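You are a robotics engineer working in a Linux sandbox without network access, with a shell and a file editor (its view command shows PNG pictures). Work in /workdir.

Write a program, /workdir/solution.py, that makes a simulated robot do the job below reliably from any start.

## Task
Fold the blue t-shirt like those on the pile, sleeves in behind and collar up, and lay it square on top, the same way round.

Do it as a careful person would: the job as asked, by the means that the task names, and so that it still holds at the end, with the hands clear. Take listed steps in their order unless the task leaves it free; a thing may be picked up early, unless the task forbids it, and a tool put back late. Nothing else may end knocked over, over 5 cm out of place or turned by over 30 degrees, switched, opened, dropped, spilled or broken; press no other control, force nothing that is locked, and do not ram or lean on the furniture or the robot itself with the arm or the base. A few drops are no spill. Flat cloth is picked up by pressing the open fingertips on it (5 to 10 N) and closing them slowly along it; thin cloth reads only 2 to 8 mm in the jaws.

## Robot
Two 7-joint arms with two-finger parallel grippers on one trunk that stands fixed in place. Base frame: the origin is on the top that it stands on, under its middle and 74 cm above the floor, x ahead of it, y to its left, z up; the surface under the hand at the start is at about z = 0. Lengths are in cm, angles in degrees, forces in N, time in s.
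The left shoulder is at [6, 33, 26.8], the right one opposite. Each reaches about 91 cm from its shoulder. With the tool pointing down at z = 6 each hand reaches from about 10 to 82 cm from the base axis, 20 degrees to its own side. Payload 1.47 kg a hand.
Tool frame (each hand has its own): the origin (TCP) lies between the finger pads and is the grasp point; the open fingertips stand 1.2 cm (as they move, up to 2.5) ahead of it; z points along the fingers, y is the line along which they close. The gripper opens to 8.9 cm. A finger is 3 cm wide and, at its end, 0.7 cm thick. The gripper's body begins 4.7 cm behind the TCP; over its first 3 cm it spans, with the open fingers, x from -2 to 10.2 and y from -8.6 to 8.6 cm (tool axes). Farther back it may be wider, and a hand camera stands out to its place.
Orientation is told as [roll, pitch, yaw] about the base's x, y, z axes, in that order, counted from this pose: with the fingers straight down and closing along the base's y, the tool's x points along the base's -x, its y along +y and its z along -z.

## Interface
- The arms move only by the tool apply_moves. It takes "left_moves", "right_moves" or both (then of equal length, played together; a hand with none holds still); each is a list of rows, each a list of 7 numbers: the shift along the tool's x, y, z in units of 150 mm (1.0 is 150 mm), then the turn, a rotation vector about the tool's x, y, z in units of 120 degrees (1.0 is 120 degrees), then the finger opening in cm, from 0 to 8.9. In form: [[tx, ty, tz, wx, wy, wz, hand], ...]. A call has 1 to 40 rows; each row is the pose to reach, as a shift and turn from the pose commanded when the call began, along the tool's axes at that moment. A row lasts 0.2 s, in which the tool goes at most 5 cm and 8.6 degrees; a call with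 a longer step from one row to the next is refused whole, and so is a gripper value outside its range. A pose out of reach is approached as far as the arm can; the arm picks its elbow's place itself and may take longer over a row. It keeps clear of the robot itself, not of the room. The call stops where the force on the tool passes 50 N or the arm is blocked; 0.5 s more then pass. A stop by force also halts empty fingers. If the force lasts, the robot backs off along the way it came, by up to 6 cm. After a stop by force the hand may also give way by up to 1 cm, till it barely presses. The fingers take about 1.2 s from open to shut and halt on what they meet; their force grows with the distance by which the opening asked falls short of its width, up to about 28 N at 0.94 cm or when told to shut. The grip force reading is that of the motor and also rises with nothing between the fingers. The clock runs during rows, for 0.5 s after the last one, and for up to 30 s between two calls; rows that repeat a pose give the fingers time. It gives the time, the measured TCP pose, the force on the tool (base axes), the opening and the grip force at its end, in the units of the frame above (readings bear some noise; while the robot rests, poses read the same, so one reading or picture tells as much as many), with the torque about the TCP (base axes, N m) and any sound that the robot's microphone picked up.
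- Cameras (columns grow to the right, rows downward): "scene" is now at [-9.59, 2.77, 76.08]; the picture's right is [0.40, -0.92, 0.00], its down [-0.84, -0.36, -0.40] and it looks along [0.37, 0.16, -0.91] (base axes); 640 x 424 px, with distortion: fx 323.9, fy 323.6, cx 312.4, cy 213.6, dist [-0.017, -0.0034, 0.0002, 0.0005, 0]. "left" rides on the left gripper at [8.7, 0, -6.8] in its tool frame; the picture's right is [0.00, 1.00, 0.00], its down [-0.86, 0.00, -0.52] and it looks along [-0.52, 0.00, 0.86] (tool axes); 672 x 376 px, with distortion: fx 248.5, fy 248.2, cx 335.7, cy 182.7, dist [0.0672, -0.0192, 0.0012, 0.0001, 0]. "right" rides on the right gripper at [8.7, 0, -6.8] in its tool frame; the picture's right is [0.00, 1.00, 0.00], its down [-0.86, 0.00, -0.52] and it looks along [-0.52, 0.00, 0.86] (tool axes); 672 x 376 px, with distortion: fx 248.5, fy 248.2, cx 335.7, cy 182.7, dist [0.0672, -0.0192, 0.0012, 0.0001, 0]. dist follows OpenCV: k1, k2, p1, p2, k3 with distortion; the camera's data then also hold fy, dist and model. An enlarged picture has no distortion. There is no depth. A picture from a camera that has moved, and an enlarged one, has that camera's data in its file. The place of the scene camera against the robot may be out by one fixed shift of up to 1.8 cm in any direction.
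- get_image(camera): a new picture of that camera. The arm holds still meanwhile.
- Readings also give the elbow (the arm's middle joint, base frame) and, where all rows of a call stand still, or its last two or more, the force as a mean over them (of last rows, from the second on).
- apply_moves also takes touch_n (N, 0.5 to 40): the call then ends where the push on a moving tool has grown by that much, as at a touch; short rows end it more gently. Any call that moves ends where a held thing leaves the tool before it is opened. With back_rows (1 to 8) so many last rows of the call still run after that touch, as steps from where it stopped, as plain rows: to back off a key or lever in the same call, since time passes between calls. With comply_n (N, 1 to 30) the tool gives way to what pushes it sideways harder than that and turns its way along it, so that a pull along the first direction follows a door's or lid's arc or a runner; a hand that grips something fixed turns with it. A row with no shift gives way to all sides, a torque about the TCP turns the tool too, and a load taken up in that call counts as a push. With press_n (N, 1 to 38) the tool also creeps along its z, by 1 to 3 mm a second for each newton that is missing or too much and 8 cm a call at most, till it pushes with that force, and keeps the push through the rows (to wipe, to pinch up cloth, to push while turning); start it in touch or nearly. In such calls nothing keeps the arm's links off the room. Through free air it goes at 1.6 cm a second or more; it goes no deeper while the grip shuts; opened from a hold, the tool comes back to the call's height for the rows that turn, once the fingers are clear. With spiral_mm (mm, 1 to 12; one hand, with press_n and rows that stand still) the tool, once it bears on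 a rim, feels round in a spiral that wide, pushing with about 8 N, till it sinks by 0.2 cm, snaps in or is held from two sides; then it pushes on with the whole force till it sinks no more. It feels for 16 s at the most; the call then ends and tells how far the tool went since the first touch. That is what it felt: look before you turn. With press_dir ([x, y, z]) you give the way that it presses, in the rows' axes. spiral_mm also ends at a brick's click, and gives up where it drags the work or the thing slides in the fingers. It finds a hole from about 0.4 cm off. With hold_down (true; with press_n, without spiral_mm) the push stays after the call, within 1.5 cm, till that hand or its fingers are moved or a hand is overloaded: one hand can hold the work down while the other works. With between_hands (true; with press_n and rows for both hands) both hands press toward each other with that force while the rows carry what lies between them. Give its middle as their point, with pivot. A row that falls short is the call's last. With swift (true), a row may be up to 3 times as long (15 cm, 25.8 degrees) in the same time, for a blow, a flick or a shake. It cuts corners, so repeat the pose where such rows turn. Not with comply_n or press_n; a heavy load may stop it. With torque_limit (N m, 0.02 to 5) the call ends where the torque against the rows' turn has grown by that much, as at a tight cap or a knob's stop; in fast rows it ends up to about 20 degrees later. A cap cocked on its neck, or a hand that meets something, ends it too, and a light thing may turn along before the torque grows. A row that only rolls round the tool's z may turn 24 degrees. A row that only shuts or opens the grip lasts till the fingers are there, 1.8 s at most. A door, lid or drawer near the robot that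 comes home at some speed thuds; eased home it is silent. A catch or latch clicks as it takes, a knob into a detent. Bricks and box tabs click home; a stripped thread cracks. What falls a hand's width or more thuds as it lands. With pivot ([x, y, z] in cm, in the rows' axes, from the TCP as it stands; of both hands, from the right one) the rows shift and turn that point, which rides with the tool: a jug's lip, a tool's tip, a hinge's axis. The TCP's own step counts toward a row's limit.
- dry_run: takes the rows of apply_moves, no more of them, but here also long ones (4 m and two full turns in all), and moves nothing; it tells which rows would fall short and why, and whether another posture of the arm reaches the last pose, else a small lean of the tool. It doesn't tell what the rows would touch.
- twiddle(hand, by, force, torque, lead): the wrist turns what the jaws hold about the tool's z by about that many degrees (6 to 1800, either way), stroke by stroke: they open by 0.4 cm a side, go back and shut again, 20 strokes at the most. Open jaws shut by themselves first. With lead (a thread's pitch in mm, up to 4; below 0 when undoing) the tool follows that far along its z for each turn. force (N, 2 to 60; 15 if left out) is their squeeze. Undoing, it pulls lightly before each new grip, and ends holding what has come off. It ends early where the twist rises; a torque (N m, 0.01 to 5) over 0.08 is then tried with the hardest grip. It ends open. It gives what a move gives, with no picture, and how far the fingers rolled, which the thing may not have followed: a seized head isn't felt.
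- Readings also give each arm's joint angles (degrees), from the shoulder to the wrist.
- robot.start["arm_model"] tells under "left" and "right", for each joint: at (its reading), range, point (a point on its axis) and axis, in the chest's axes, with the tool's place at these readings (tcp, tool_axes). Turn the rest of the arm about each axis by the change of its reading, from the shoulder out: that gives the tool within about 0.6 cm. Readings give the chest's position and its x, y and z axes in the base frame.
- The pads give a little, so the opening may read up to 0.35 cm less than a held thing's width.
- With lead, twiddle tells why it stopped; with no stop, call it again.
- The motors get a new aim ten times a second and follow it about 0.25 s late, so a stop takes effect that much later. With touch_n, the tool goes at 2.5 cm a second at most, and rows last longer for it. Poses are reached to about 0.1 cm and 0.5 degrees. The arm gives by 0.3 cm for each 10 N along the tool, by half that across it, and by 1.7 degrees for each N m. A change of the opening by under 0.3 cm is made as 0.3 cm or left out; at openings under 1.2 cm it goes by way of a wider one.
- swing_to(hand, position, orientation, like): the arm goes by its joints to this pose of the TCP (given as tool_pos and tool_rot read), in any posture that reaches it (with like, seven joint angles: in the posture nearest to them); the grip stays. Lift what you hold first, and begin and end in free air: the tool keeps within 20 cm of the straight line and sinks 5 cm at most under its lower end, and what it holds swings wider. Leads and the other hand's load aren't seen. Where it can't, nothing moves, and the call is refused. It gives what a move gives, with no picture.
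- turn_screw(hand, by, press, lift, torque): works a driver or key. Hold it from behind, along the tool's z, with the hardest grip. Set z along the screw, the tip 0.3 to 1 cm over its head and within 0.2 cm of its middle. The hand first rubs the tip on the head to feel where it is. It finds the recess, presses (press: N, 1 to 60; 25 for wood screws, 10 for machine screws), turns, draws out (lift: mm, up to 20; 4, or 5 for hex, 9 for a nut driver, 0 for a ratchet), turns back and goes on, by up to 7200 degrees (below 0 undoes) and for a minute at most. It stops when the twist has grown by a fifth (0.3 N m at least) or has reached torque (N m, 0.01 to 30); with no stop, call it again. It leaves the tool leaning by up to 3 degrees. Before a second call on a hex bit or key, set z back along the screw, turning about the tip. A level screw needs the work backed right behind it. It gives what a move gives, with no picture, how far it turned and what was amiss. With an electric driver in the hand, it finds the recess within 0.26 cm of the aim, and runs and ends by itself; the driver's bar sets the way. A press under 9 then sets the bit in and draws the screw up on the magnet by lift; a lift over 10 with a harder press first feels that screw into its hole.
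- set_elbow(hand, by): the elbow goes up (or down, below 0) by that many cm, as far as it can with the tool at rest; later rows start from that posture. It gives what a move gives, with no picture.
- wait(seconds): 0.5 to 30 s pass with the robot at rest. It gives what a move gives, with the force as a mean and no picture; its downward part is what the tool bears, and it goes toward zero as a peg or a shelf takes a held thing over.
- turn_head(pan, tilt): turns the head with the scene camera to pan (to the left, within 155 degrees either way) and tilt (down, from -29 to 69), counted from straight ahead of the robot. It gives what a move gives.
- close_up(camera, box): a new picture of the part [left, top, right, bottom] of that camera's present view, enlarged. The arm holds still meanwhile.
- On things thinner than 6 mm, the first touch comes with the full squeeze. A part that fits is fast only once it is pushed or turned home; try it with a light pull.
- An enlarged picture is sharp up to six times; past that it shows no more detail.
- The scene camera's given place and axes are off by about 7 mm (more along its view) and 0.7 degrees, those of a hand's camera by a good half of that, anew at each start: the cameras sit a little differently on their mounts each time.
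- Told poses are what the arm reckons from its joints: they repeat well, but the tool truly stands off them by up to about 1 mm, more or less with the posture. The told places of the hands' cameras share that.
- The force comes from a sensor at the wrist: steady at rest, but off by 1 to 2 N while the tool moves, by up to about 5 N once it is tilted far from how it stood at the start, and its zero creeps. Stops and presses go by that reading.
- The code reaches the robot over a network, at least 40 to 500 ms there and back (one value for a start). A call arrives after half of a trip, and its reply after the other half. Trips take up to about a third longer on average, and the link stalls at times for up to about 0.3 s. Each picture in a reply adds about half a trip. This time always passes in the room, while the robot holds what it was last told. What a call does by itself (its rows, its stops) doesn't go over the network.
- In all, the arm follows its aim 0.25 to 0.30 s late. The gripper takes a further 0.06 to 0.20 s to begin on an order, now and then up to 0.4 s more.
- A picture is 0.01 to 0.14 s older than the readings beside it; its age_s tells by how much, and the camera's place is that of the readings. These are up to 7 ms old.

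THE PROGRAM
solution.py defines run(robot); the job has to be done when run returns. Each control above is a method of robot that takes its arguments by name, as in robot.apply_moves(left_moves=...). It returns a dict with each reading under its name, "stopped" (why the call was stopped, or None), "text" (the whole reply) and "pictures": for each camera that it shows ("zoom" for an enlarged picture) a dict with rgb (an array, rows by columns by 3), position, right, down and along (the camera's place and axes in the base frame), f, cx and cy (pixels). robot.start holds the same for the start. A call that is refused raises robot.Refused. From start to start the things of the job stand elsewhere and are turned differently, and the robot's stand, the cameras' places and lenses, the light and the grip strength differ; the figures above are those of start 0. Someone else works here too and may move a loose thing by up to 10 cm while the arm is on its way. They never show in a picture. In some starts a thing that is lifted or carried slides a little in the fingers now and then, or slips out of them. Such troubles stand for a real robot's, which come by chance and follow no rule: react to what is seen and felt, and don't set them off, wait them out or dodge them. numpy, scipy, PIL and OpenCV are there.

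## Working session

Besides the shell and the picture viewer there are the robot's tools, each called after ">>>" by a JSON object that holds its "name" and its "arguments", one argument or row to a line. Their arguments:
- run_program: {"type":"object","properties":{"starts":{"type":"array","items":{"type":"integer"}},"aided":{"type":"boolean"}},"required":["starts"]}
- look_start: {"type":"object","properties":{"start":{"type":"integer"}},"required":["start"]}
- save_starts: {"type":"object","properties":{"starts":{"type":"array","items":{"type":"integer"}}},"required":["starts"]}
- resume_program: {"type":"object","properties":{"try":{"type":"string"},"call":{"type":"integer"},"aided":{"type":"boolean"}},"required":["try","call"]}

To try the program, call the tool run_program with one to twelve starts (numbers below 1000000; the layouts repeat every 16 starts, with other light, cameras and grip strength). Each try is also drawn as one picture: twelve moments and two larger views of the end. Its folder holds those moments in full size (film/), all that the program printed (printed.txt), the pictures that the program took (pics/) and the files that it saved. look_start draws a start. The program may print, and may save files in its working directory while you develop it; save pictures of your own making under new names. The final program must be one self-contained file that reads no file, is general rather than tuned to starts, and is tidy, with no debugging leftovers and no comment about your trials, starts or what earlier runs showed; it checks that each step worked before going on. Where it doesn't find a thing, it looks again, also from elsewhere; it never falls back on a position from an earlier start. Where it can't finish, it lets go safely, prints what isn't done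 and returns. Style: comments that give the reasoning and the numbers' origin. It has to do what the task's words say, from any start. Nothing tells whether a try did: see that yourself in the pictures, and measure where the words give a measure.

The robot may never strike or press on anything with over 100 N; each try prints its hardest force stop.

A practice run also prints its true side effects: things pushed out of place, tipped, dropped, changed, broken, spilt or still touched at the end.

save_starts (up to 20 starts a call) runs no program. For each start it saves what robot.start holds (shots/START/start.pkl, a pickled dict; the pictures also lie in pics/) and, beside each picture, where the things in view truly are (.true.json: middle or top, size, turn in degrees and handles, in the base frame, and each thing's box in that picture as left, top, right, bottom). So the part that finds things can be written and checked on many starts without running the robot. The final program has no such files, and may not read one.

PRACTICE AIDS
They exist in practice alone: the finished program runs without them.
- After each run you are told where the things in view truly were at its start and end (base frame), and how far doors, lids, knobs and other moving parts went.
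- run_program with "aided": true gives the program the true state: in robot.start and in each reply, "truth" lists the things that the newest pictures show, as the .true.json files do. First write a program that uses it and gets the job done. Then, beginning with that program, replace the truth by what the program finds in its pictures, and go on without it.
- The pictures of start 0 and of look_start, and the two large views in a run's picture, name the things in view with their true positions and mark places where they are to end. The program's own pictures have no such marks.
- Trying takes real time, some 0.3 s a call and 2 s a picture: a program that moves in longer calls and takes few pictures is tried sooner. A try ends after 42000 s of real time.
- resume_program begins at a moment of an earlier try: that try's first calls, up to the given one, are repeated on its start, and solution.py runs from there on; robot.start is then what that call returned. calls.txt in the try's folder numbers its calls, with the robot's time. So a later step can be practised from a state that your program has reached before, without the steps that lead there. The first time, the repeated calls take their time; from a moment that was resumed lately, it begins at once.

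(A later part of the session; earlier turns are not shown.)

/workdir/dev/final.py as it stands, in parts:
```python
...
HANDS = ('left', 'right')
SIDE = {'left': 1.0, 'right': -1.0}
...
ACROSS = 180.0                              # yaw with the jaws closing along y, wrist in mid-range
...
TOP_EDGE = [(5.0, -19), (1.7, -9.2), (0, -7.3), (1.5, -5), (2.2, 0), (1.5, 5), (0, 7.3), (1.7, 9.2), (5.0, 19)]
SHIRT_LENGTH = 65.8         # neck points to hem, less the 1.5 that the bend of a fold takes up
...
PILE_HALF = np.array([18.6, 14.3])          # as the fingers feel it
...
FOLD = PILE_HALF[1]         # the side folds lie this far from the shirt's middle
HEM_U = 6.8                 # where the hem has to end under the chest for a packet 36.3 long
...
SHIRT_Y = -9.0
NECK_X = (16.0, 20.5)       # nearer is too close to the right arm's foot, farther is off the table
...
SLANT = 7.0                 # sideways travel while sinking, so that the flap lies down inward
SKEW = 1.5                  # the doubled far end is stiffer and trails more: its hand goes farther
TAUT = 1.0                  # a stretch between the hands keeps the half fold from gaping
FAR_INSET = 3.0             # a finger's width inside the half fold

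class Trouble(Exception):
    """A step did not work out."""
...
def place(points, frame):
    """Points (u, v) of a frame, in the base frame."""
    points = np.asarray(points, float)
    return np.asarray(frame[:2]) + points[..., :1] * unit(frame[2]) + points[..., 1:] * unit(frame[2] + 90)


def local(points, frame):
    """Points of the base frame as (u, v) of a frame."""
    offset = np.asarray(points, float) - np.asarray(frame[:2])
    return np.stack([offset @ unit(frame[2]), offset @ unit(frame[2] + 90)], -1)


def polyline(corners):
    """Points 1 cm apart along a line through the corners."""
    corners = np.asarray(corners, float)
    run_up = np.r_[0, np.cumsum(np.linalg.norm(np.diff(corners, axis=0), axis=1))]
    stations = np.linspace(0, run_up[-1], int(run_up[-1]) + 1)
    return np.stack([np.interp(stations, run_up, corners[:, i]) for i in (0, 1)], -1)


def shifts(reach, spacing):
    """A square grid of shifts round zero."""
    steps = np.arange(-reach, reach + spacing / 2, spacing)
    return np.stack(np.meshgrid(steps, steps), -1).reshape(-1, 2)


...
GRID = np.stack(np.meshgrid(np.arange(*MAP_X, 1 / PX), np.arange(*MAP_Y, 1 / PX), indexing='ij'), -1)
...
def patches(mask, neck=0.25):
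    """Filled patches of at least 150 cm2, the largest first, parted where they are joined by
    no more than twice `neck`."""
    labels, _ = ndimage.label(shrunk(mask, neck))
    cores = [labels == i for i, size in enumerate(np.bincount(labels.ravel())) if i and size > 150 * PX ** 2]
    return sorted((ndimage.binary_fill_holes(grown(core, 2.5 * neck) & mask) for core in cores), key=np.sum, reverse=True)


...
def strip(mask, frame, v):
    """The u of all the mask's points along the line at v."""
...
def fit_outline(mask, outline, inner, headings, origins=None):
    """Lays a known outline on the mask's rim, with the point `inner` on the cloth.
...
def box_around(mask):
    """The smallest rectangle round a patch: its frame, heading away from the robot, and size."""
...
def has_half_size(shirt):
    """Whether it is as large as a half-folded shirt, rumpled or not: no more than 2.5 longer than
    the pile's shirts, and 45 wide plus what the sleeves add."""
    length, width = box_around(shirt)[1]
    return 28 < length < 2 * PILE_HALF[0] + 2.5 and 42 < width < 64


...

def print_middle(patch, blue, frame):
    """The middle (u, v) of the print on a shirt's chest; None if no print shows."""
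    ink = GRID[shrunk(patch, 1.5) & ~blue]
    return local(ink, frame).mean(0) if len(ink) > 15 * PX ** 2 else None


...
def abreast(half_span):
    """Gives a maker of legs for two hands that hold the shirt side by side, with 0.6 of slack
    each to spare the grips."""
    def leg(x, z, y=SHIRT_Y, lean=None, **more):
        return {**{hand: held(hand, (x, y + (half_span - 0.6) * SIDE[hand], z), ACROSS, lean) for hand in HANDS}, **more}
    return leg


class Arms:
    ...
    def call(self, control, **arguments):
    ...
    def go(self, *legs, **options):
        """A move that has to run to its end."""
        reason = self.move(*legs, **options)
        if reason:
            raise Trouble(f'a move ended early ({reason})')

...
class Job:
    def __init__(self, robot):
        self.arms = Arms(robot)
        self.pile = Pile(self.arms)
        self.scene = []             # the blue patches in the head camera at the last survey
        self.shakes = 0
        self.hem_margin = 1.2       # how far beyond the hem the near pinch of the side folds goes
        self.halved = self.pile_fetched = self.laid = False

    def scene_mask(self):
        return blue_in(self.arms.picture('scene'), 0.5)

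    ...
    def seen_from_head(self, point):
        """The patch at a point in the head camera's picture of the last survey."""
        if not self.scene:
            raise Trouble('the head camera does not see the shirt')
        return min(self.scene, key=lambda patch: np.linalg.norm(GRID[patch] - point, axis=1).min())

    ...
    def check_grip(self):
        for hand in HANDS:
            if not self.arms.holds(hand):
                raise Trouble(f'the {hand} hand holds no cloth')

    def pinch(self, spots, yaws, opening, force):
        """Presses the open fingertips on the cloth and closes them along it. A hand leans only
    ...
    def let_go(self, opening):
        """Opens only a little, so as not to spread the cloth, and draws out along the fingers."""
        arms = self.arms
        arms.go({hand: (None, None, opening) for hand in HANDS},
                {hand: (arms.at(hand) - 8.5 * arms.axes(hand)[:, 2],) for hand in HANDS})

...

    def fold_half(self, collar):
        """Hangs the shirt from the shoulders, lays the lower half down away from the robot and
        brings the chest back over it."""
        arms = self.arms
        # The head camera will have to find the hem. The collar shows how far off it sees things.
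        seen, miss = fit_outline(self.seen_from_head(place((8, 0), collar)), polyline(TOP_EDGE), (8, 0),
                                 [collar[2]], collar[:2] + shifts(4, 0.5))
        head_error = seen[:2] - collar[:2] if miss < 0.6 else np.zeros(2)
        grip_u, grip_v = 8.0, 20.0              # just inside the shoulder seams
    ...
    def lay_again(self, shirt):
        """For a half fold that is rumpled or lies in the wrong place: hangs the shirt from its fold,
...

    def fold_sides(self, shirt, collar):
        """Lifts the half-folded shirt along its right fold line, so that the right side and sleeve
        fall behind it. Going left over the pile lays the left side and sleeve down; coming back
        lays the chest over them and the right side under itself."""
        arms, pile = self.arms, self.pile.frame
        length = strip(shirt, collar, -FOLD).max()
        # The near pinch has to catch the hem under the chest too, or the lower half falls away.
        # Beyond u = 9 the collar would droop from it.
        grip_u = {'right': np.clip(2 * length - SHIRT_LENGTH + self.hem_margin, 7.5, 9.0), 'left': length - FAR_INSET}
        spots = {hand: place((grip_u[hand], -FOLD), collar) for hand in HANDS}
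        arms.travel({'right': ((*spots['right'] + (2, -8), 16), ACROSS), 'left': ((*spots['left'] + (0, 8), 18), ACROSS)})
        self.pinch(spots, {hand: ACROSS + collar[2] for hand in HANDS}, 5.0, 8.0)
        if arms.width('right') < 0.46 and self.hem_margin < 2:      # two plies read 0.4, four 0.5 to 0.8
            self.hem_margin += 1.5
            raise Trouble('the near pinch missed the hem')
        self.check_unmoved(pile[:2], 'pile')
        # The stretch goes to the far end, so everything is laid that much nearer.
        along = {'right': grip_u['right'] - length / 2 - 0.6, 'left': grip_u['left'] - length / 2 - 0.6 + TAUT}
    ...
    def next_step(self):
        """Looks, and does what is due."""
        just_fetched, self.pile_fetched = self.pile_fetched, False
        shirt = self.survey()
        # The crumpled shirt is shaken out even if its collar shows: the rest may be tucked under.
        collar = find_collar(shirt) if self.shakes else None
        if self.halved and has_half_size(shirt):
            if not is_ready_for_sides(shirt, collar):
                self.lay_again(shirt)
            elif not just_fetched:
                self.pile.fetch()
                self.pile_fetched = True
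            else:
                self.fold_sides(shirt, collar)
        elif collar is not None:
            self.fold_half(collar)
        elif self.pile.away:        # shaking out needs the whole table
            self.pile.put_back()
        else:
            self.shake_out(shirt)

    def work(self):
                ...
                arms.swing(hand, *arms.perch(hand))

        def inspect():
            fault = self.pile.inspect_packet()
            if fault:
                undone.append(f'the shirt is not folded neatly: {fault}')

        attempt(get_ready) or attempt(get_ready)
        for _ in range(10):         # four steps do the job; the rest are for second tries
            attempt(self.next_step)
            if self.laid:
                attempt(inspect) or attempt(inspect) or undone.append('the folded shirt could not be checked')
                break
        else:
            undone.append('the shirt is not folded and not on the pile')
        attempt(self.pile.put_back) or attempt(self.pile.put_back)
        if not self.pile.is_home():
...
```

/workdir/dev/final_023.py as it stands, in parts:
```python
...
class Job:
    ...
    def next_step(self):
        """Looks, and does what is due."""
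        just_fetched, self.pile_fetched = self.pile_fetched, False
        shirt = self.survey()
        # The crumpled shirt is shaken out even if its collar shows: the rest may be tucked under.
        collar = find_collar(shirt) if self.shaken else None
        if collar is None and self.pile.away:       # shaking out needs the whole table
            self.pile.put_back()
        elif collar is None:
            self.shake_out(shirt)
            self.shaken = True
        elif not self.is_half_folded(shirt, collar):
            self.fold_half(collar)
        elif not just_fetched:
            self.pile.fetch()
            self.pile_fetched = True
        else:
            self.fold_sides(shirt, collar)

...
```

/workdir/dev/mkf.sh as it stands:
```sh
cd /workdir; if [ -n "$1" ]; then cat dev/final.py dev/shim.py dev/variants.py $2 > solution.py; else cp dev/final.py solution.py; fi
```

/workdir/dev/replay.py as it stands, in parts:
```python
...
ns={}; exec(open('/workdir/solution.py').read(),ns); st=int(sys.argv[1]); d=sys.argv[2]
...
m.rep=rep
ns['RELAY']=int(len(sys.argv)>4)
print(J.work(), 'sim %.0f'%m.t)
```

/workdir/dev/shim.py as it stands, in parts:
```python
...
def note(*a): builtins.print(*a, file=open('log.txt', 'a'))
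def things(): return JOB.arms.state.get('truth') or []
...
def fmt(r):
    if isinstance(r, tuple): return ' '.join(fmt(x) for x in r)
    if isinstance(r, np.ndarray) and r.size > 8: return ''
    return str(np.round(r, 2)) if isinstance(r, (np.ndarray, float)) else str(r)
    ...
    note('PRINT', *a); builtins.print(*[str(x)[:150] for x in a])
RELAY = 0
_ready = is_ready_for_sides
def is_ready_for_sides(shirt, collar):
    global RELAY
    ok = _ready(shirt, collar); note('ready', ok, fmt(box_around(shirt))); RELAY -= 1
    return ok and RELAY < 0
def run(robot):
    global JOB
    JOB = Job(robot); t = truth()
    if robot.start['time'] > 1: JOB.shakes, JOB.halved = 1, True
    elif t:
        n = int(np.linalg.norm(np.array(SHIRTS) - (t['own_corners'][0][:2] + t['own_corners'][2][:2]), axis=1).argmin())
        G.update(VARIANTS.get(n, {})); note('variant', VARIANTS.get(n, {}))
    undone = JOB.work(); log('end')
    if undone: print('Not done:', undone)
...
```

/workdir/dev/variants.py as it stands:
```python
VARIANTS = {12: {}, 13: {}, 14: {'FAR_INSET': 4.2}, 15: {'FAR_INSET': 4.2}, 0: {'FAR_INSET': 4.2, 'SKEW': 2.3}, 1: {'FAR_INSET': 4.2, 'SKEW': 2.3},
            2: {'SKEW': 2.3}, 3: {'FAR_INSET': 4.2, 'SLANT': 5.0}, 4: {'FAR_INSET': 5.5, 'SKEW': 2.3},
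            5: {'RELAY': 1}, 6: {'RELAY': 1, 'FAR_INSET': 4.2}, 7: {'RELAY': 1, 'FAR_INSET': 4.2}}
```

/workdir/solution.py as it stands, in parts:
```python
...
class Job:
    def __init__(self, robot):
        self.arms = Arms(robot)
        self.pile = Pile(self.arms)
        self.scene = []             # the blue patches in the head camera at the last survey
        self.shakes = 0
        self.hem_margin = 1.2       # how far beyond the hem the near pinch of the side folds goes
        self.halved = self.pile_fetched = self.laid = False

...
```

```bash
cd /workdir && python3 - <<'EOF'
p='dev/final.py'; s=open(p).read()
def rep(a,b):
    global s
    assert s.count(a)==1,(s.count(a),a)
    s=s.replace(a,b)
a=s.index("    def fold_half(self, collar):"); b=s.index("    def fold_sides(self")
s=s[:a]+'''    def pinch_shoulders(self, collar, u, v):
        self.pinch({hand: place((u, v * SIDE[hand]), collar) for hand in HANDS},
                   {hand: ACROSS + collar[2] for hand in HANDS}, 4.5, 7.0)
        self.halved = False

    def lay_chest(self, both, x):
        """Brings the pinched shoulders back toward the robot and down at x, with 2 cm of slack so
        as not to pull the fold along. The collar hangs on the near side of the pinches: fingers
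        that point that way and go 0.5 too far lay it out flat, which gains another 0.5."""
        leading = (-25, 0)
        self.arms.go(both(x + 15.5, 15), both(x - 1.0, 3.3, lean=leading), both(x - 0.5, 1.3, lean=leading, rows=3), smooth=3)
        self.check_grip()
        self.halved = True
        self.let_go(4.0)

    def fold_half(self, collar):
        """Hangs the shirt from the shoulders, lays the lower half down away from the robot and
        brings the chest back over it."""
        arms = self.arms
        # The head camera will have to find the hem. The collar shows how far off it sees things.
        seen, miss = fit_outline(self.seen_from_head(place((8, 0), collar)), polyline(TOP_EDGE), (8, 0),
                                 [collar[2]], collar[:2] + shifts(4, 0.5))
        head_error = seen[:2] - collar[:2] if miss < 0.6 else np.zeros(2)
        grip_u, grip_v = 8.0, 20.0              # just inside the shoulder seams
        self.pinch_shoulders(collar, grip_u, grip_v)
        both = abreast(grip_v)
        # 59 cm hang from the pinches and sag by 4, so at 67 the hem swings free. It hangs 3 cm
        # beyond the leaning fingers and has to be still before it touches down.
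        arms.go(both(38, 18, -2), both(43, 46, -7), both(40, 66), both(HANG_X, 67, step=2.5), smooth=6)
        arms.call('wait', seconds=2.5)
        self.check_grip()
        # The hands are already going out when the hem touches, or it would tuck under. Going out
        # as fast as down then lays the cloth without dragging it, till half of it is down.
        arms.go(both(HANG_X, HANG_Z, step=2.0), both(HANG_X + 3, HANG_Z - 4.5, step=2.5), both(55.5, 30, step=4.0), smooth=3)
        self.check_grip()
        lying = patches(self.scene_mask() & (GRID[..., 1] < SHIRT_Y + 25))
        if not lying:
            raise Trouble('the hem was not found')
        hem_x = strip(lying[0], (head_error[0], SHIRT_Y + head_error[1], 0), -FOLD).min()
        self.lay_chest(both, np.clip(hem_x - HEM_U, *NECK_X) + grip_u)

    def shake_half(self, shirt):
        """For a half fold with rumpled shoulders: hangs the shirt from its fold, so that they fall
        smooth, and lays it down collar first. It ends too far out, and move_half fetches it."""
        arms, grip_v = self.arms, 18.5          # the body is 45 wide
        box, size = box_around(shirt)
        points = local(GRID[shirt], box)
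        body = points[points[:, 0] > size[0] / 2 - 6, 1]        # the sleeves end short of the fold
        lines = {hand: (body.min() + body.max()) / 2 + grip_v * SIDE[hand] for hand in HANDS}
        self.pinch({hand: place((strip(shirt, box, v).max() - 3.0, v), box) for hand, v in lines.items()},
                   {hand: ACROSS + box[2] for hand in HANDS}, 4.5, 8.0)
        self.halved, both = False, abreast(grip_v)
        arms.go(both(42, 15), both(31, 33), both(21, 39, step=2.5), smooth=5)      # 33 cm hang from the pinches
        arms.call('wait', seconds=2.0)
        self.check_grip()
        arms.go(both(21, 37, step=2.0), both(54, 7, step=3.5), both(60, 2.0, rows=3), smooth=3)     # 4 cm of drag
        self.check_grip()
        self.halved = True
        self.let_go(4.0)

    def move_half(self, collar):
        """For a half fold that is tucked or lies in the wrong place: lifts shoulders and hem
        together, and lays the shirt down fold first, with enough drag to pull it smooth."""
        grip_u, grip_v = 9.5, 17.5              # both fingertips land over the hem
        self.pinch_shoulders(collar, grip_u, grip_v)
        both = abreast(grip_v)
        self.arms.go(both(46, 16), both(56, 27, step=3.0), smooth=5)
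        self.arms.call('wait', seconds=1.5)
        self.check_grip()
        self.lay_chest(both, np.mean(NECK_X) + grip_u)
        self.smoothed = True

'''+s[b:]
rep("self.halved = self.pile_fetched = self.laid = False","self.halved = self.smoothed = self.pile_fetched = self.laid = False")
a=s.index("def is_ready_for_sides"); b=s.index("def print_middle")
s=s[:a]+'''def is_in_place(collar):
    """Whether a half-folded shirt lies where the side folds can start."""
    return abs(collar[2]) < 8 and abs(collar[1] - SHIRT_Y) < 3.5 and NECK_X[0] - 1 < collar[0] < NECK_X[1] + 2


def is_tucked(shirt, collar):
    """Whether it is too short. The side folds add 1 cm, and then it has to be within 2.5 of the pile."""
    return np.mean([strip(shirt, collar, v).max() for v in (-FOLD, 0, FOLD)]) < 2 * PILE_HALF[0] - 3.5


'''+s[b:]
rep("""            if not is_ready_for_sides(shirt, collar):
                self.lay_again(shirt)
""","""            if collar is None:
                self.shake_half(shirt)
            elif not is_in_place(collar) or (is_tucked(shirt, collar) and not self.smoothed):
                self.move_half(collar)
""")
rep("return 28 < length < 2 * PILE_HALF[0] + 2.5 and 42 < width < 64","return 25 < length < 2 * PILE_HALF[0] + 2.5 and 42 < width < 64")
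rep("for _ in range(10): ","for _ in range(8):  ")
rep("FAR_INSET = 3.0             # a finger's width inside the half fold","FAR_INSET = 5.5             # from the half fold to the far pinch; nearer, the fold sags and flares\nHANG_X, HANG_Z = 19.5, 66.0")
rep("SKEW = 1.5 ","SKEW = 2.3 ")
open(p,'w').write(s)

p='dev/shim.py'; s=open(p).read()
a=s.index("RELAY = 0"); b=s.index("def run(robot)")
s=s[:a]+'''RELAY = MOVE = 0
_collar, _place = find_collar, is_in_place
def find_collar(shirt):
    global RELAY
    note('box', fmt(box_around(shirt))); c = _collar(shirt)
    if JOB.halved and RELAY: RELAY = 0; return None
    return c
def is_in_place(collar):
    global MOVE
    MOVE -= 1
    return _place(collar) and MOVE < 0
'''+s[b:]
s=s.replace("def run(robot):","""_next = Job.next_step; STEPS = []
def next_step(self):
    STEPS.append(1)
    if len(STEPS) > 6 - 2 * (self.arms.robot.start['time'] > 1): raise Trouble('dev cap')
    _next(self)
Job.next_step = next_step
def run(robot):""")
open(p,'w').write(s)
p='dev/variants.py'; s=open(p).read()
s=s[:s.index('VARIANTS')]+"""VARIANTS = {8: {}, 9: {}, 10: {}, 11: {}, 12: {}, 13: {'FAR_INSET': 7.0}, 14: {'FAR_INSET': 7.0}, 15: {'TAUT': 1.5}, 0: {'TAUT': 1.5},
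            1: {'MOVE': 1}, 2: {'RELAY': 1}, 3: {'RELAY': 1}}
"""
open(p,'w').write(s)
p='dev/replay.py'; s=open(p).read()
s=s.replace("ns['RELAY']=int","ns['RELAY']=ns['MOVE']=int")
open(p,'w').write(s)
EOF
sh dev/mkf.sh dev && python3 dev/replay.py 1 runs/022_start33 v r 2>&1 | cut -c1-170 | awk 'NR>20 && NR<66 || /[A-Z]{3}|sim/'; cat log.txt | cut -c1-150 | grep -E "^(grip|laid|PRINT)" | head -30; rm log.txt
```

```text
   mock call 14 left err=0 ang=0 ex=10 ey=32 j4=156 j4m=156 j6=26 j7=19 j5=1 gap=40 [38. 21.  4.]
   mock call 14 right err=0 ang=0 ex=10 ey=-22 j4=156 j4m=156 j6=26 j7=27 j5=1 gap=40 [ 36. -19.   4.]
   mock call 15 left err=0 ang=0 ex=0 ey=36 j4=156 j4m=59 j6=118 j7=51 j5=11 gap=39 [19. 11. 69.]
   mock call 15 right err=0 ang=0 ex=-4 ey=-22 j4=156 j4m=58 j6=131 j7=27 j5=6 gap=39 [ 19. -29.  69.]
   mock call 17 left err=0 ang=0 ex=0 ey=36 j4=92 j4m=58 j6=124 j7=51 j5=11 gap=39 [55. 10. 32.]
   mock call 17 right err=0 ang=0 ex=-4 ey=-29 j4=100 j4m=57 j6=139 j7=20 j5=3 gap=39 [ 55. -28.  32.]
   mock call 18 left err=0 ang=0 ex=8 ey=32 j4=147 j4m=89 j6=80 j7=32 j5=20 gap=39 [26. 10.  3.]
   mock call 18 right err=0 ang=0 ex=1 ey=-29 j4=161 j4m=101 j6=77 j7=10 j5=4 gap=39 [ 26. -28.   3.]
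   mock call 19 left err=0 ang=0 ex=10 ey=30 j4=147 j4m=138 j6=65 j7=26 j5=20 gap=39 [29. 10. 11.]
   mock call 19 right err=0 ang=0 ex=4 ey=-29 j4=161 j4m=151 j6=68 j7=8 j5=4 gap=39 [ 29. -28.  11.]
   mock call 20 left err=0 ang=0 ex=-2 ey=36 j4=142 j4m=117 j6=85 j7=100 j5=14 gap=40 [42. 27. 36.]
   mock call 20 right err=0 ang=0 ex=-2 ey=-28 j4=150 j4m=117 j6=85 j7=97 j5=3 gap=40 [ 42. -27.  36.]
   mock call 21 left err=0 ang=0 ex=1 ey=34 j4=126 j4m=119 j6=81 j7=94 j5=1 gap=37 [49.  9. 10.]
   mock call 21 right err=0 ang=0 ex=0 ey=-28 j4=137 j4m=120 j6=81 j7=90 j5=2 gap=37 [ 48. -28.  10.]
   mock call 22 left err=0 ang=0 ex=18 ey=27 j4=123 j4m=122 j6=40 j7=28 j5=2 gap=37 [49.  9.  4.]
   mock call 22 right err=0 ang=0 ex=14 ey=-29 j4=139 j4m=138 j6=36 j7=9 j5=1 gap=37 [ 48. -28.   4.]
   mock call 23 left err=0 ang=0 ex=20 ey=26 j4=123 j4m=123 j6=36 j7=28 j5=2 gap=37 [49.  9.  4.]
   mock call 23 right err=0 ang=0 ex=17 ey=-29 j4=139 j4m=139 j6=31 j7=9 j5=1 gap=37 [ 48. -28.   4.]
   mock call 24 left err=0 ang=0 ex=20 ey=26 j4=123 j4m=123 j6=36 j7=28 j5=2 gap=37 [49.  9.  4.]
   mock call 24 right err=0 ang=0 ex=17 ey=-29 j4=139 j4m=139 j6=31 j7=9 j5=1 gap=37 [ 48. -28.   4.]
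   mock call 25 left err=0 ang=0 ex=-1 ey=37 j4=130 j4m=108 j6=107 j7=51 j5=5 gap=30 [21.  9. 41.]
   mock call 25 right err=0 ang=0 ex=-3 ey=-23 j4=143 j4m=113 j6=127 j7=18 j5=1 gap=30 [ 22. -26.  41.]
   mock call 27 left err=0 ang=0 ex=-1 ey=37 j4=123 j4m=98 j6=107 j7=51 j5=5 gap=30 [60.  9.  4.]
   mock call 27 right err=0 ang=0 ex=-4 ey=-23 j4=129 j4m=111 j6=127 j7=18 j5=2 gap=30 [ 60. -27.   4.]
   mock call 28 left err=0 ang=0 ex=23 ey=25 j4=98 j4m=95 j6=57 j7=23 j5=1 gap=36 [60.  9. 13.]
   mock call 28 right err=0 ang=0 ex=21 ey=-28 j4=111 j4m=108 j6=52 j7=6 j5=1 gap=36 [ 60. -27.  13.]
   mock call 29 left err=0 ang=0 ex=0 ey=36 j4=117 j4m=99 j6=85 j7=102 j5=3 gap=37 [42. 27. 36.]
   mock call 29 right err=0 ang=0 ex=0 ey=-28 j4=119 j4m=111 j6=85 j7=99 j5=1 gap=37 [ 42. -27.  36.]
   mock call 30 left err=0 ang=0 ex=-2 ey=38 j4=156 j4m=122 j6=82 j7=97 j5=3 gap=35 [28.  9. 10.]
   mock call 30 right err=0 ang=0 ex=-5 ey=-28 j4=167 j4m=122 j6=83 j7=92 j5=3 gap=35 [ 26. -26.  10.]
   mock call 31 left err=0 ang=0 ex=6 ey=33 j4=158 j4m=157 j6=33 j7=45 j5=0 gap=35 [28.  9.  4.]
   mock call 31 right err=0 ang=0 ex=-2 ey=-29 j4=171 j4m=169 j6=49 j7=20 j5=3 gap=35 [ 26. -26.   4.]
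   mock call 32 left err=0 ang=0 ex=8 ey=31 j4=158 j4m=158 j6=26 j7=45 j5=0 gap=35 [28.  9.  4.]
   mock call 32 right err=0 ang=0 ex=2 ey=-29 j4=171 j4m=171 j6=40 j7=19 j5=2 gap=35 [ 26. -26.   4.]
   mock call 33 left err=0 ang=0 ex=8 ey=31 j4=158 j4m=158 j6=26 j7=45 j5=0 gap=35 [28.  9.  4.]
   mock call 33 right err=0 ang=0 ex=2 ey=-29 j4=171 j4m=171 j6=40 j7=18 j5=1 gap=35 [ 26. -26.   4.]
   mock call 34 left err=0 ang=0 ex=8 ey=31 j4=157 j4m=86 j6=78 j7=45 j5=2 gap=34 [56.  8. 29.]
   mock call 34 right err=0 ang=0 ex=1 ey=-27 j4=170 j4m=100 j6=75 j7=18 j5=3 gap=34 [ 56. -26.  29.]
   mock call 36 left err=0 ang=0 ex=10 ey=30 j4=140 j4m=90 j6=76 j7=33 j5=20 gap=34 [28.  8.  3.]
   mock call 36 right err=0 ang=0 ex=5 ey=-27 j4=156 j4m=104 j6=73 j7=12 j5=7 gap=34 [ 28. -26.   3.]
   mock call 37 left err=0 ang=0 ex=12 ey=28 j4=139 j4m=131 j6=66 j7=26 j5=20 gap=34 [32.  8. 11.]
   mock call 37 right err=0 ang=0 ex=7 ey=-27 j4=155 j4m=145 j6=67 j7=9 j5=7 gap=34 [ 32. -26.  11.]
   mock call 38 left err=0 ang=0 ex=-1 ey=37 j4=139 j4m=117 j6=85 j7=101 j5=14 gap=35 [42. 27. 36.]
   mock call 38 right err=0 ang=0 ex=-2 ey=-27 j4=145 j4m=117 j6=85 j7=97 j5=4 gap=35 [ 42. -27.  36.]
   mock call 41 left err=0 ang=0 ex=8 ey=54 j4=160 j4m=158 j6=49 j7=119 j5=2 gap=57 [-3. 61. 10.]
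[] sim 201
grip:pinch t=14/0 [42, 15, 4] F[0, 0, 0] w0.60 e[14, 29, 55] | [46, -27, 4] F[0, 0, 0] w0.60 e[15, -32, 55]
grip:shake_out t=22/0 [51, 21, 5] F[0, 0, 0] w0.60 e[19, 30, 54] | [51, -21, 5] F[0, 0, 0] w0.60 e[19, -30, 54]
laid:shake_out t=23/0 [51, 21, 14] F[0, 0, 0] w4.00 e[14, 31, 55] | [51, -21, 14] F[0, 0, 0] w4.00 e[14, -31, 55]
grip:pinch t=31/1 [38, 21, 4] F[0, 0, 0] w0.60 e[10, 32, 56] | [36, -19, 4] F[0, 0, 0] w0.60 e[10, -32, 56]
grip:fold_half t=37/1 [19, 11, 69] F[0, 0, 0] w0.60 e[0, 36, 56] | [19, -29, 69] F[0, 0, 0] w0.60 e[-4, -37, 54]
grip:fold_half t=42/1 [56, 10, 32] F[0, 0, 0] w0.60 e[17, 28, 54] | [55, -28, 32] F[0, 0, 0] w0.60 e[13, -32, 56]
grip:lay_chest t=45/1 [26, 10, 3] F[0, 0, 0] w0.60 e[12, 28, 56] | [26, -28, 3] F[0, 0, 0] w0.60 e[8, -33, 56]
laid:lay_chest t=46/1 [29, 10, 11] F[0, 0, 0] w4.00 e[10, 30, 56] | [29, -28, 11] F[0, 0, 0] w4.00 e[4, -34, 56]
grip:pinch t=55/1 [49, 9, 4] F[0, 0, 0] w0.60 e[20, 26, 52] | [48, -28, 4] F[0, 0, 0] w0.60 e[16, -32, 55]
grip:shake_half t=60/1 [21, 9, 41] F[0, 0, 0] w0.60 e[-1, 37, 56] | [22, -26, 41] F[0, 0, 0] w0.60 e[-3, -35, 55]
grip:shake_half t=64/1 [60, 9, 4] F[0, 0, 0] w0.60 e[26, 24, 47] | [60, -27, 4] F[0, 0, 0] w0.60 e[24, -31, 50]
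laid:shake_half t=65/1 [60, 9, 13] F[0, 0, 0] w4.00 e[23, 25, 50] | [60, -27, 13] F[0, 0, 0] w4.00 e[21, -31, 52]
grip:pinch t=74/1 [28, 9, 4] F[0, 0, 0] w0.60 e[8, 31, 56] | [26, -26, 4] F[0, 0, 0] w0.60 e[2, -36, 56]
grip:move_half t=78/2 [56, 8, 29] F[0, 0, 0] w0.60 e[18, 26, 54] | [56, -26, 29] F[0, 0, 0] w0.60 e[14, -32, 56]
grip:lay_chest t=81/2 [28, 8, 3] F[0, 0, 0] w0.60 e[14, 26, 55] | [28, -26, 3] F[0, 0, 0] w0.60 e[10, -32, 56]
laid:lay_chest t=82/2 [32, 8, 11] F[0, 0, 0] w4.00 e[12, 28, 56] | [32, -26, 11] F[0, 0, 0] w4.00 e[7, -33, 56]
grip:pinch t=139/2 [46, -24, 4] F[0, 0, 0] w0.60 e[23, 12, 39] | [24, -23, 4] F[0, 0, 0] w0.60 e[0, -36, 56]
grip:fold_sides t=146/2 [46, 55, 34] F[0, 0, 0] w0.60 e[9, 36, 56] | [25, 45, 33] F[0, 0, 0] w0.60 e[12, -12, 47]
laid:fold_sides t=150/3 [55, 20, 15] F[0, 0, 0] w3.00 e[24, 26, 50] | [33, 15, 15] F[0, 0, 0] w3.00 e[11, -24, 55]
```

```bash
cd /workdir && cp solution.py /tmp/sol_keep.py && sed -i 's/^FAR_INSET = 5.5/FAR_INSET = 7.0/; s/self.hem_margin = 1.2 /self.hem_margin = 6.2 /' solution.py && python3 dev/replay.py 1 runs/022_start33 v 2>&1 | cut -c1-130 | grep -E "gap=(1|2[0-4])"; rm log.txt; cp /tmp/sol_keep.py solution.py
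```

```text
   mock call 39 left err=0 ang=0 ex=1 ey=34 j4=118 j4m=80 j6=82 j7=97 j5=10 gap=18 [ 45. -16.  18.]
   mock call 39 right err=0 ang=0 ex=-3 ey=-28 j4=149 j4m=120 j6=85 j7=89 j5=3 gap=18 [ 28. -31.  16.]
   mock call 40 left err=0 ang=0 ex=22 ey=17 j4=76 j4m=64 j6=66 j7=61 j5=16 gap=14 [ 27. -26.  12.] [ 45. -24.  10.] GAP
   mock call 40 right err=0 ang=0 ex=-5 ey=-26 j4=168 j4m=155 j6=72 j7=22 j5=6 gap=14 [ 27. -26.  12.] [ 26. -23.  10.] GAP
   mock call 41 left err=0 ang=0 ex=22 ey=12 j4=66 j4m=65 j6=61 j7=62 j5=16 gap=14 [ 26. -23.   7.] [ 45. -24.   4.] GAP
   mock call 41 right err=0 ang=0 ex=-2 ey=-26 j4=171 j4m=170 j6=46 j7=21 j5=7 gap=14 [ 26. -23.   7.] [ 26. -23.   4.] GAP
   mock call 42 left err=0 ang=0 ex=23 ey=12 j4=66 j4m=66 j6=58 j7=62 j5=16 gap=14 [ 26. -23.   4.] [ 45. -24.   4.] GAP
   mock call 42 right err=0 ang=0 ex=1 ey=-26 j4=171 j4m=171 j6=37 j7=20 j5=7 gap=14 [ 26. -23.   4.] [ 26. -23.   4.] GAP
   mock call 43 left err=0 ang=0 ex=23 ey=12 j4=66 j4m=66 j6=58 j7=62 j5=15 gap=14 [ 26. -23.   4.] [ 45. -24.   4.] GAP
   mock call 43 right err=0 ang=0 ex=1 ey=-26 j4=171 j4m=171 j6=37 j7=20 j5=7 gap=14 [ 26. -23.   4.] [ 26. -23.   4.] GAP
   mock call 44 left err=0 ang=0 ex=8 ey=55 j4=104 j4m=68 j6=102 j7=61 j5=15 gap=15 [ 26. -23.   5.] [44. 55. 34.] GAP
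   mock call 44 right err=0 ang=0 ex=-4 ey=22 j4=170 j4m=68 j6=66 j7=38 j5=78 gap=15 [ 26. -23.   5.] [26. 45. 33.] GAP
   mock call 45 left err=0 ang=0 ex=6 ey=53 j4=127 j4m=107 j6=82 j7=56 j5=32 gap=19 [52. 24.  8.]
   mock call 45 right err=0 ang=0 ex=13 ey=21 j4=115 j4m=71 j6=32 j7=13 j5=69 gap=19 [33. 20.  8.]
   mock call 46 left err=0 ang=0 ex=23 ey=27 j4=107 j4m=96 j6=84 j7=56 j5=32 gap=18 [53. 20. 15.]
   mock call 46 right err=0 ang=0 ex=12 ey=6 j4=123 j4m=115 j6=34 j7=13 j5=67 gap=18 [34. 15. 15.]
   mock call 47 left err=0 ang=0 ex=0 ey=33 j4=122 j4m=100 j6=85 j7=98 j5=25 gap=19 [42. 27. 36.]
```

```bash
cd /workdir && python3 - <<'EOF'
p='dev/final.py'; s=open(p).read()
a="""        grip_u = {'right': np.clip(2 * length - SHIRT_LENGTH + self.hem_margin, 7.5, 9.0), 'left': length - FAR_INSET}
"""
b="""        near = np.clip(2 * length - SHIRT_LENGTH + self.hem_margin, 7.5, 9.0)
        grip_u = {'right': near, 'left': max(length - FAR_INSET, near + 21)}    # any closer and the wrists meet
"""
assert a in s; open(p,'w').write(s.replace(a,b))
EOF
sh dev/mkf.sh dev && python3 dev/replay.py 1 runs/022_start33; rm log.txt
```

```text
[] sim 165
```

>>> {"name": "run_program", "arguments": {
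  "starts": [72,73,74,75,76,77,78,79,80,81,82,83],
  "aided": true
}}

```text
start 72: the program ran to its end; ended at 209 s after 91 calls; force stops 0; side effects: none; picture: runs/026_start72/film.png
truly, at the start (base frame, cm): blue t-shirt middle [31.7, -3.1, 0.8], its own corners (two of the hem, then the upper outer ends) [[46.4, -24.8, 1.6], [47.3, 11.2, 1.6], [19.6, 24.4, 0.3], [21.7, -16.4, 0.9]], the middle of its top edge [13.1, -6.4, 0.6], 55% lying open
truly, at the end (base frame, cm): blue t-shirt middle [25.4, 59.2, 5.2], its own corners (two of the hem, then the upper outer ends) [[15.7, 49.9, 4.6], [11.6, 57.1, 4.1], [21.4, 50.7, 4.0], [18.4, 59.3, 5.3]], the middle of its top edge [7.7, 54.4, 4.1], 29% lying open

start 73: the program ran to its end; ended at 174 s after 75 calls; force stops 0; side effects: none; picture: runs/026_start73/film.png
truly, at the start (base frame, cm): blue t-shirt middle [28.1, -3.6, 0.8], its own corners (two of the hem, then the upper outer ends) [[47.2, -21.6, 1.6], [40.2, 13.8, 1.6], [10.4, 20.7, 0.3], [21.2, -18.7, 0.9]], the middle of its top edge [10.6, -10.8, 0.6], 55% lying open
truly, at the end (base frame, cm): blue t-shirt middle [36.1, 57.0, 5.2], its own corners (two of the hem, then the upper outer ends) [[24.2, 51.7, 4.3], [21.8, 59.9, 4.1], [29.8, 51.1, 4.0], [30.0, 61.8, 4.9]], the middle of its top edge [18.2, 55.2, 4.1], 28% lying open; folded blue t-shirt middle [34.7, 56.5, 2.9], turned 95.0 degrees

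start 74: the program ran to its end; ended at 195 s after 91 calls; force stops 0; side effects: none; picture: runs/026_start74/film.png
truly, at the start (base frame, cm): blue t-shirt middle [27.5, -4.9, 0.8], its own corners (two of the hem, then the upper outer ends) [[47.8, -21.4, 1.6], [38.3, 13.4, 1.6], [7.9, 18.0, 0.3], [21.7, -20.5, 0.9]], the middle of its top edge [10.6, -13.4, 0.6], 55% lying open
truly, at the end (base frame, cm): blue t-shirt middle [30.7, 57.1, 5.6], its own corners (two of the hem, then the upper outer ends) [[19.4, 51.3, 4.1], [25.3, 56.6, 5.5], [23.5, 51.0, 4.0], [31.4, 51.8, 5.2]], the middle of its top edge [12.3, 55.8, 4.1], 28% lying open

start 75: the program ran to its end; ended at 194 s after 93 calls; force stops 0; side effects: none; picture: runs/026_start75/film.png
truly, at the start (base frame, cm): blue t-shirt middle [33.7, 19.1, 0.8], its own corners (two of the hem, then the upper outer ends) [[49.0, -2.1, 1.6], [48.8, 33.9, 1.6], [20.8, 46.3, 0.3], [24.1, 5.5, 0.9]], the middle of its top edge [15.2, 15.3, 0.6], 55% lying open
truly, at the end (base frame, cm): blue t-shirt middle [30.5, 73.6, 5.1], its own corners (two of the hem, then the upper outer ends) [[20.6, 67.7, 5.1], [20.6, 74.9, 4.8], [21.9, 69.0, 4.2], [24.3, 78.9, 4.9]], the middle of its top edge [12.3, 78.1, 4.1], 29% lying open

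start 76: the program ran to its end; ended at 162 s after 75 calls; force stops 0; side effects: none; picture: runs/026_start76/film.png
truly, at the start (base frame, cm): blue t-shirt middle [33.2, 7.9, 0.8], its own corners (two of the hem, then the upper outer ends) [[51.7, -10.5, 1.6], [45.7, 25.0, 1.6], [16.0, 32.7, 0.3], [25.9, -7.0, 0.9]], the middle of its top edge [15.5, 1.2, 0.6], 55% lying open; folded blue t-shirt middle [32.7, 61.2, 2.9], turned 100.0 degrees; folded blue t-shirt middle [31.3, 59.7, 0.9], turned 97.0 degrees
truly, at the end (base frame, cm): blue t-shirt middle [34.3, 62.3, 5.2], its own corners (two of the hem, then the upper outer ends) [[22.4, 54.8, 4.1], [20.7, 62.0, 4.1], [29.8, 55.8, 4.0], [28.2, 65.7, 4.8]], the middle of its top edge [16.5, 58.6, 4.1], 29% lying open

start 77: the program ran to its end; ended at 170 s after 77 calls; force stops 0; side effects: none; picture: runs/026_start77/film.png
truly, at the start (base frame, cm): blue t-shirt middle [29.2, -1.8, 0.8], its own corners (two of the hem, then the upper outer ends) [[45.9, -22.0, 1.6], [43.3, 14.0, 1.6], [14.4, 24.5, 0.3], [20.5, -16.0, 0.9]], the middle of its top edge [10.9, -6.9, 0.6], 55% lying open
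truly, at the end (base frame, cm): blue t-shirt middle [37.8, 53.2, 5.3], its own corners (two of the hem, then the upper outer ends) [[28.4, 44.7, 5.5], [25.0, 53.6, 4.3], [30.7, 46.4, 4.0], [31.7, 56.8, 4.9]], the middle of its top edge [20.0, 49.8, 4.1], 28% lying open; folded blue t-shirt middle [36.2, 52.6, 2.9], turned 98.0 degrees; folded blue t-shirt middle [34.7, 51.5, 0.9], turned 97.0 degrees

start 78: the program ran to its end; ended at 173 s after 77 calls; force stops 0; side effects: none; picture: runs/026_start78/film.png
truly, at the start (base frame, cm): blue t-shirt middle [31.8, 17.0, 0.8], its own corners (two of the hem, then the upper outer ends) [[48.0, -3.5, 1.6], [46.3, 32.5, 1.6], [17.7, 43.7, 0.3], [22.8, 3.0, 0.9]], the middle of its top edge [13.4, 12.4, 0.6], 55% lying open; folded blue t-shirt middle [27.2, 70.3, 2.9], turned 112.0 degrees; folded blue t-shirt middle [26.2, 70.0, 0.9], turned 109.0 degrees
truly, at the end (base frame, cm): blue t-shirt middle [29.0, 71.2, 5.1], its own corners (two of the hem, then the upper outer ends) [[26.7, 61.9, 5.7], [16.1, 70.3, 4.1], [25.9, 65.0, 4.0], [21.2, 73.3, 4.8]], the middle of its top edge [12.0, 64.3, 4.1], 29% lying open

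start 79: the program ran to its end; ended at 175 s after 77 calls; force stops 0; side effects: none; picture: runs/026_start79/film.png
truly, at the start (base frame, cm): blue t-shirt middle [35.0, 10.7, 0.8], its own corners (two of the hem, then the upper outer ends) [[51.3, -9.7, 1.6], [49.4, 26.2, 1.6], [20.8, 37.3, 0.3], [26.0, -3.3, 0.9]], the middle of its top edge [16.7, 6.1, 0.6], 55% lying open; folded blue t-shirt middle [36.6, 67.6, 2.9], turned 80.0 degrees; folded blue t-shirt middle [35.1, 67.5, 0.9], turned 78.0 degrees
truly, at the end (base frame, cm): blue t-shirt middle [39.0, 68.0, 5.1], its own corners (two of the hem, then the upper outer ends) [[25.8, 65.3, 4.1], [27.6, 72.9, 4.4], [31.1, 63.6, 4.0], [37.5, 69.1, 5.7]], the middle of its top edge [20.3, 70.4, 4.1], 30% lying open

start 80: the program ran to its end; ended at 223 s after 93 calls; force stops 0; side effects: none; picture: runs/026_start80/film.png
truly, at the start (base frame, cm): blue t-shirt middle [29.4, 14.8, 0.8], its own corners (two of the hem, then the upper outer ends) [[41.3, -8.5, 1.6], [46.5, 27.2, 1.6], [20.6, 43.6, 0.3], [17.8, 2.8, 0.9]], the middle of its top edge [10.5, 13.8, 0.6], 55% lying open; folded blue t-shirt middle [26.3, 74.7, 2.9], turned 74.0 degrees; folded blue t-shirt middle [24.9, 74.0, 0.9], turned 71.0 degrees
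truly, at the end (base frame, cm): blue t-shirt middle [29.1, 74.0, 5.0], its own corners (two of the hem, then the upper outer ends) [[16.1, 72.9, 4.1], [17.0, 81.6, 4.3], [19.7, 71.1, 4.0], [25.0, 80.2, 4.9]], the middle of its top edge [10.9, 78.2, 4.1], 30% lying open

start 81: the program ran to its end; ended at 241 s after 105 calls; force stops 0; side effects: none; picture: runs/026_start81/film.png
truly, at the start (base frame, cm): blue t-shirt middle [27.6, -5.7, 0.8], its own corners (two of the hem, then the upper outer ends) [[46.4, -23.9, 1.6], [39.9, 11.5, 1.6], [10.1, 18.8, 0.3], [20.5, -20.8, 0.9]], the middle of its top edge [10.0, -12.7, 0.6], 55% lying open
truly, at the end (base frame, cm): blue t-shirt middle [39.2, -12.9, 1.1], its own corners (two of the hem, then the upper outer ends) [[27.9, -27.3, 0.2], [36.1, -13.6, 0.1], [38.7, 8.1, 0.1], [37.3, -30.0, 0.5]], the middle of its top edge [18.2, -10.4, 0.2], 44% lying open
Trouble: the near pinch missed the hem.
Trouble: dev cap.
Trouble: dev cap.
Not done: ['the shirt is not folded and not on the pile']

start 82: the program ran to its end; ended at 201 s after 83 calls; force stops 0; side effects: none; picture: runs/026_start82/film.png
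truly, at the start (base frame, cm): blue t-shirt middle [31.8, 4.5, 0.8], its own corners (two of the hem, then the upper outer ends) [[49.5, -14.8, 1.6], [45.1, 21.0, 1.6], [15.7, 30.0, 0.3], [23.8, -10.1, 0.9]], the middle of its top edge [13.8, -1.4, 0.6], 55% lying open; folded blue t-shirt middle [23.0, 59.2, 2.9], turned 85.0 degrees; folded blue t-shirt middle [21.3, 59.6, 0.9], turned 83.0 degrees
truly, at the end (base frame, cm): blue t-shirt middle [45.3, -12.5, -1.2], its own corners (two of the hem, then the upper outer ends) [[39.2, -39.5, 0.2], [26.7, -1.9, 0.2], [55.7, 14.9, 0.1], [50.3, -30.9, 3.4]], the middle of its top edge [56.5, -9.3, -18.0], 41% lying open
Trouble: dev cap.
Trouble: dev cap.
Not done: ['the shirt is not folded and not on the pile']

start 83: the program ran to its end; ended at 223 s after 101 calls; force stops 0; side effects: none; picture: runs/026_start83/film.png
truly, at the start (base frame, cm): blue t-shirt middle [30.1, -3.5, 0.8], its own corners (two of the hem, then the upper outer ends) [[51.4, -18.8, 1.6], [39.8, 15.4, 1.6], [9.2, 18.2, 0.3], [25.3, -19.4, 0.9]], the middle of its top edge [13.7, -13.0, 0.6], 55% lying open
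truly, at the end (base frame, cm): blue t-shirt middle [40.0, 56.0, 5.4], its own corners (two of the hem, then the upper outer ends) [[26.5, 51.5, 5.0], [35.5, 56.3, 4.5], [34.2, 48.4, 4.0], [29.7, 58.5, 4.8]], the middle of its top edge [21.3, 58.3, 4.1], 30% lying open; folded blue t-shirt middle [36.8, 55.7, 2.9], turned 87.0 degrees
```

>>> {"name": "resume_program", "arguments": {
  "try": "023_start54",
  "call": 29,
  "aided": true
}}

```text
start 54: the program ran to its end; ended at 222 s after 75 calls; force stops 0; side effects: none; picture: runs/027_start54/film.png
truly, at the start (base frame, cm): blue t-shirt middle [35.1, 8.6, 0.8], its own corners (two of the hem, then the upper outer ends) [[53.8, -9.8, 1.6], [47.5, 25.7, 1.6], [17.8, 33.2, 0.3], [27.9, -6.5, 0.9]], the middle of its top edge [17.5, 1.7, 0.6], 55% lying open
truly, at the end (base frame, cm): blue t-shirt middle [38.7, 62.5, 5.3], its own corners (two of the hem, then the upper outer ends) [[27.0, 50.1, 5.7], [23.6, 67.5, 4.1], [33.8, 58.7, 4.1], [32.6, 65.3, 4.5]], the middle of its top edge [21.1, 61.1, 4.1], 29% lying open
```

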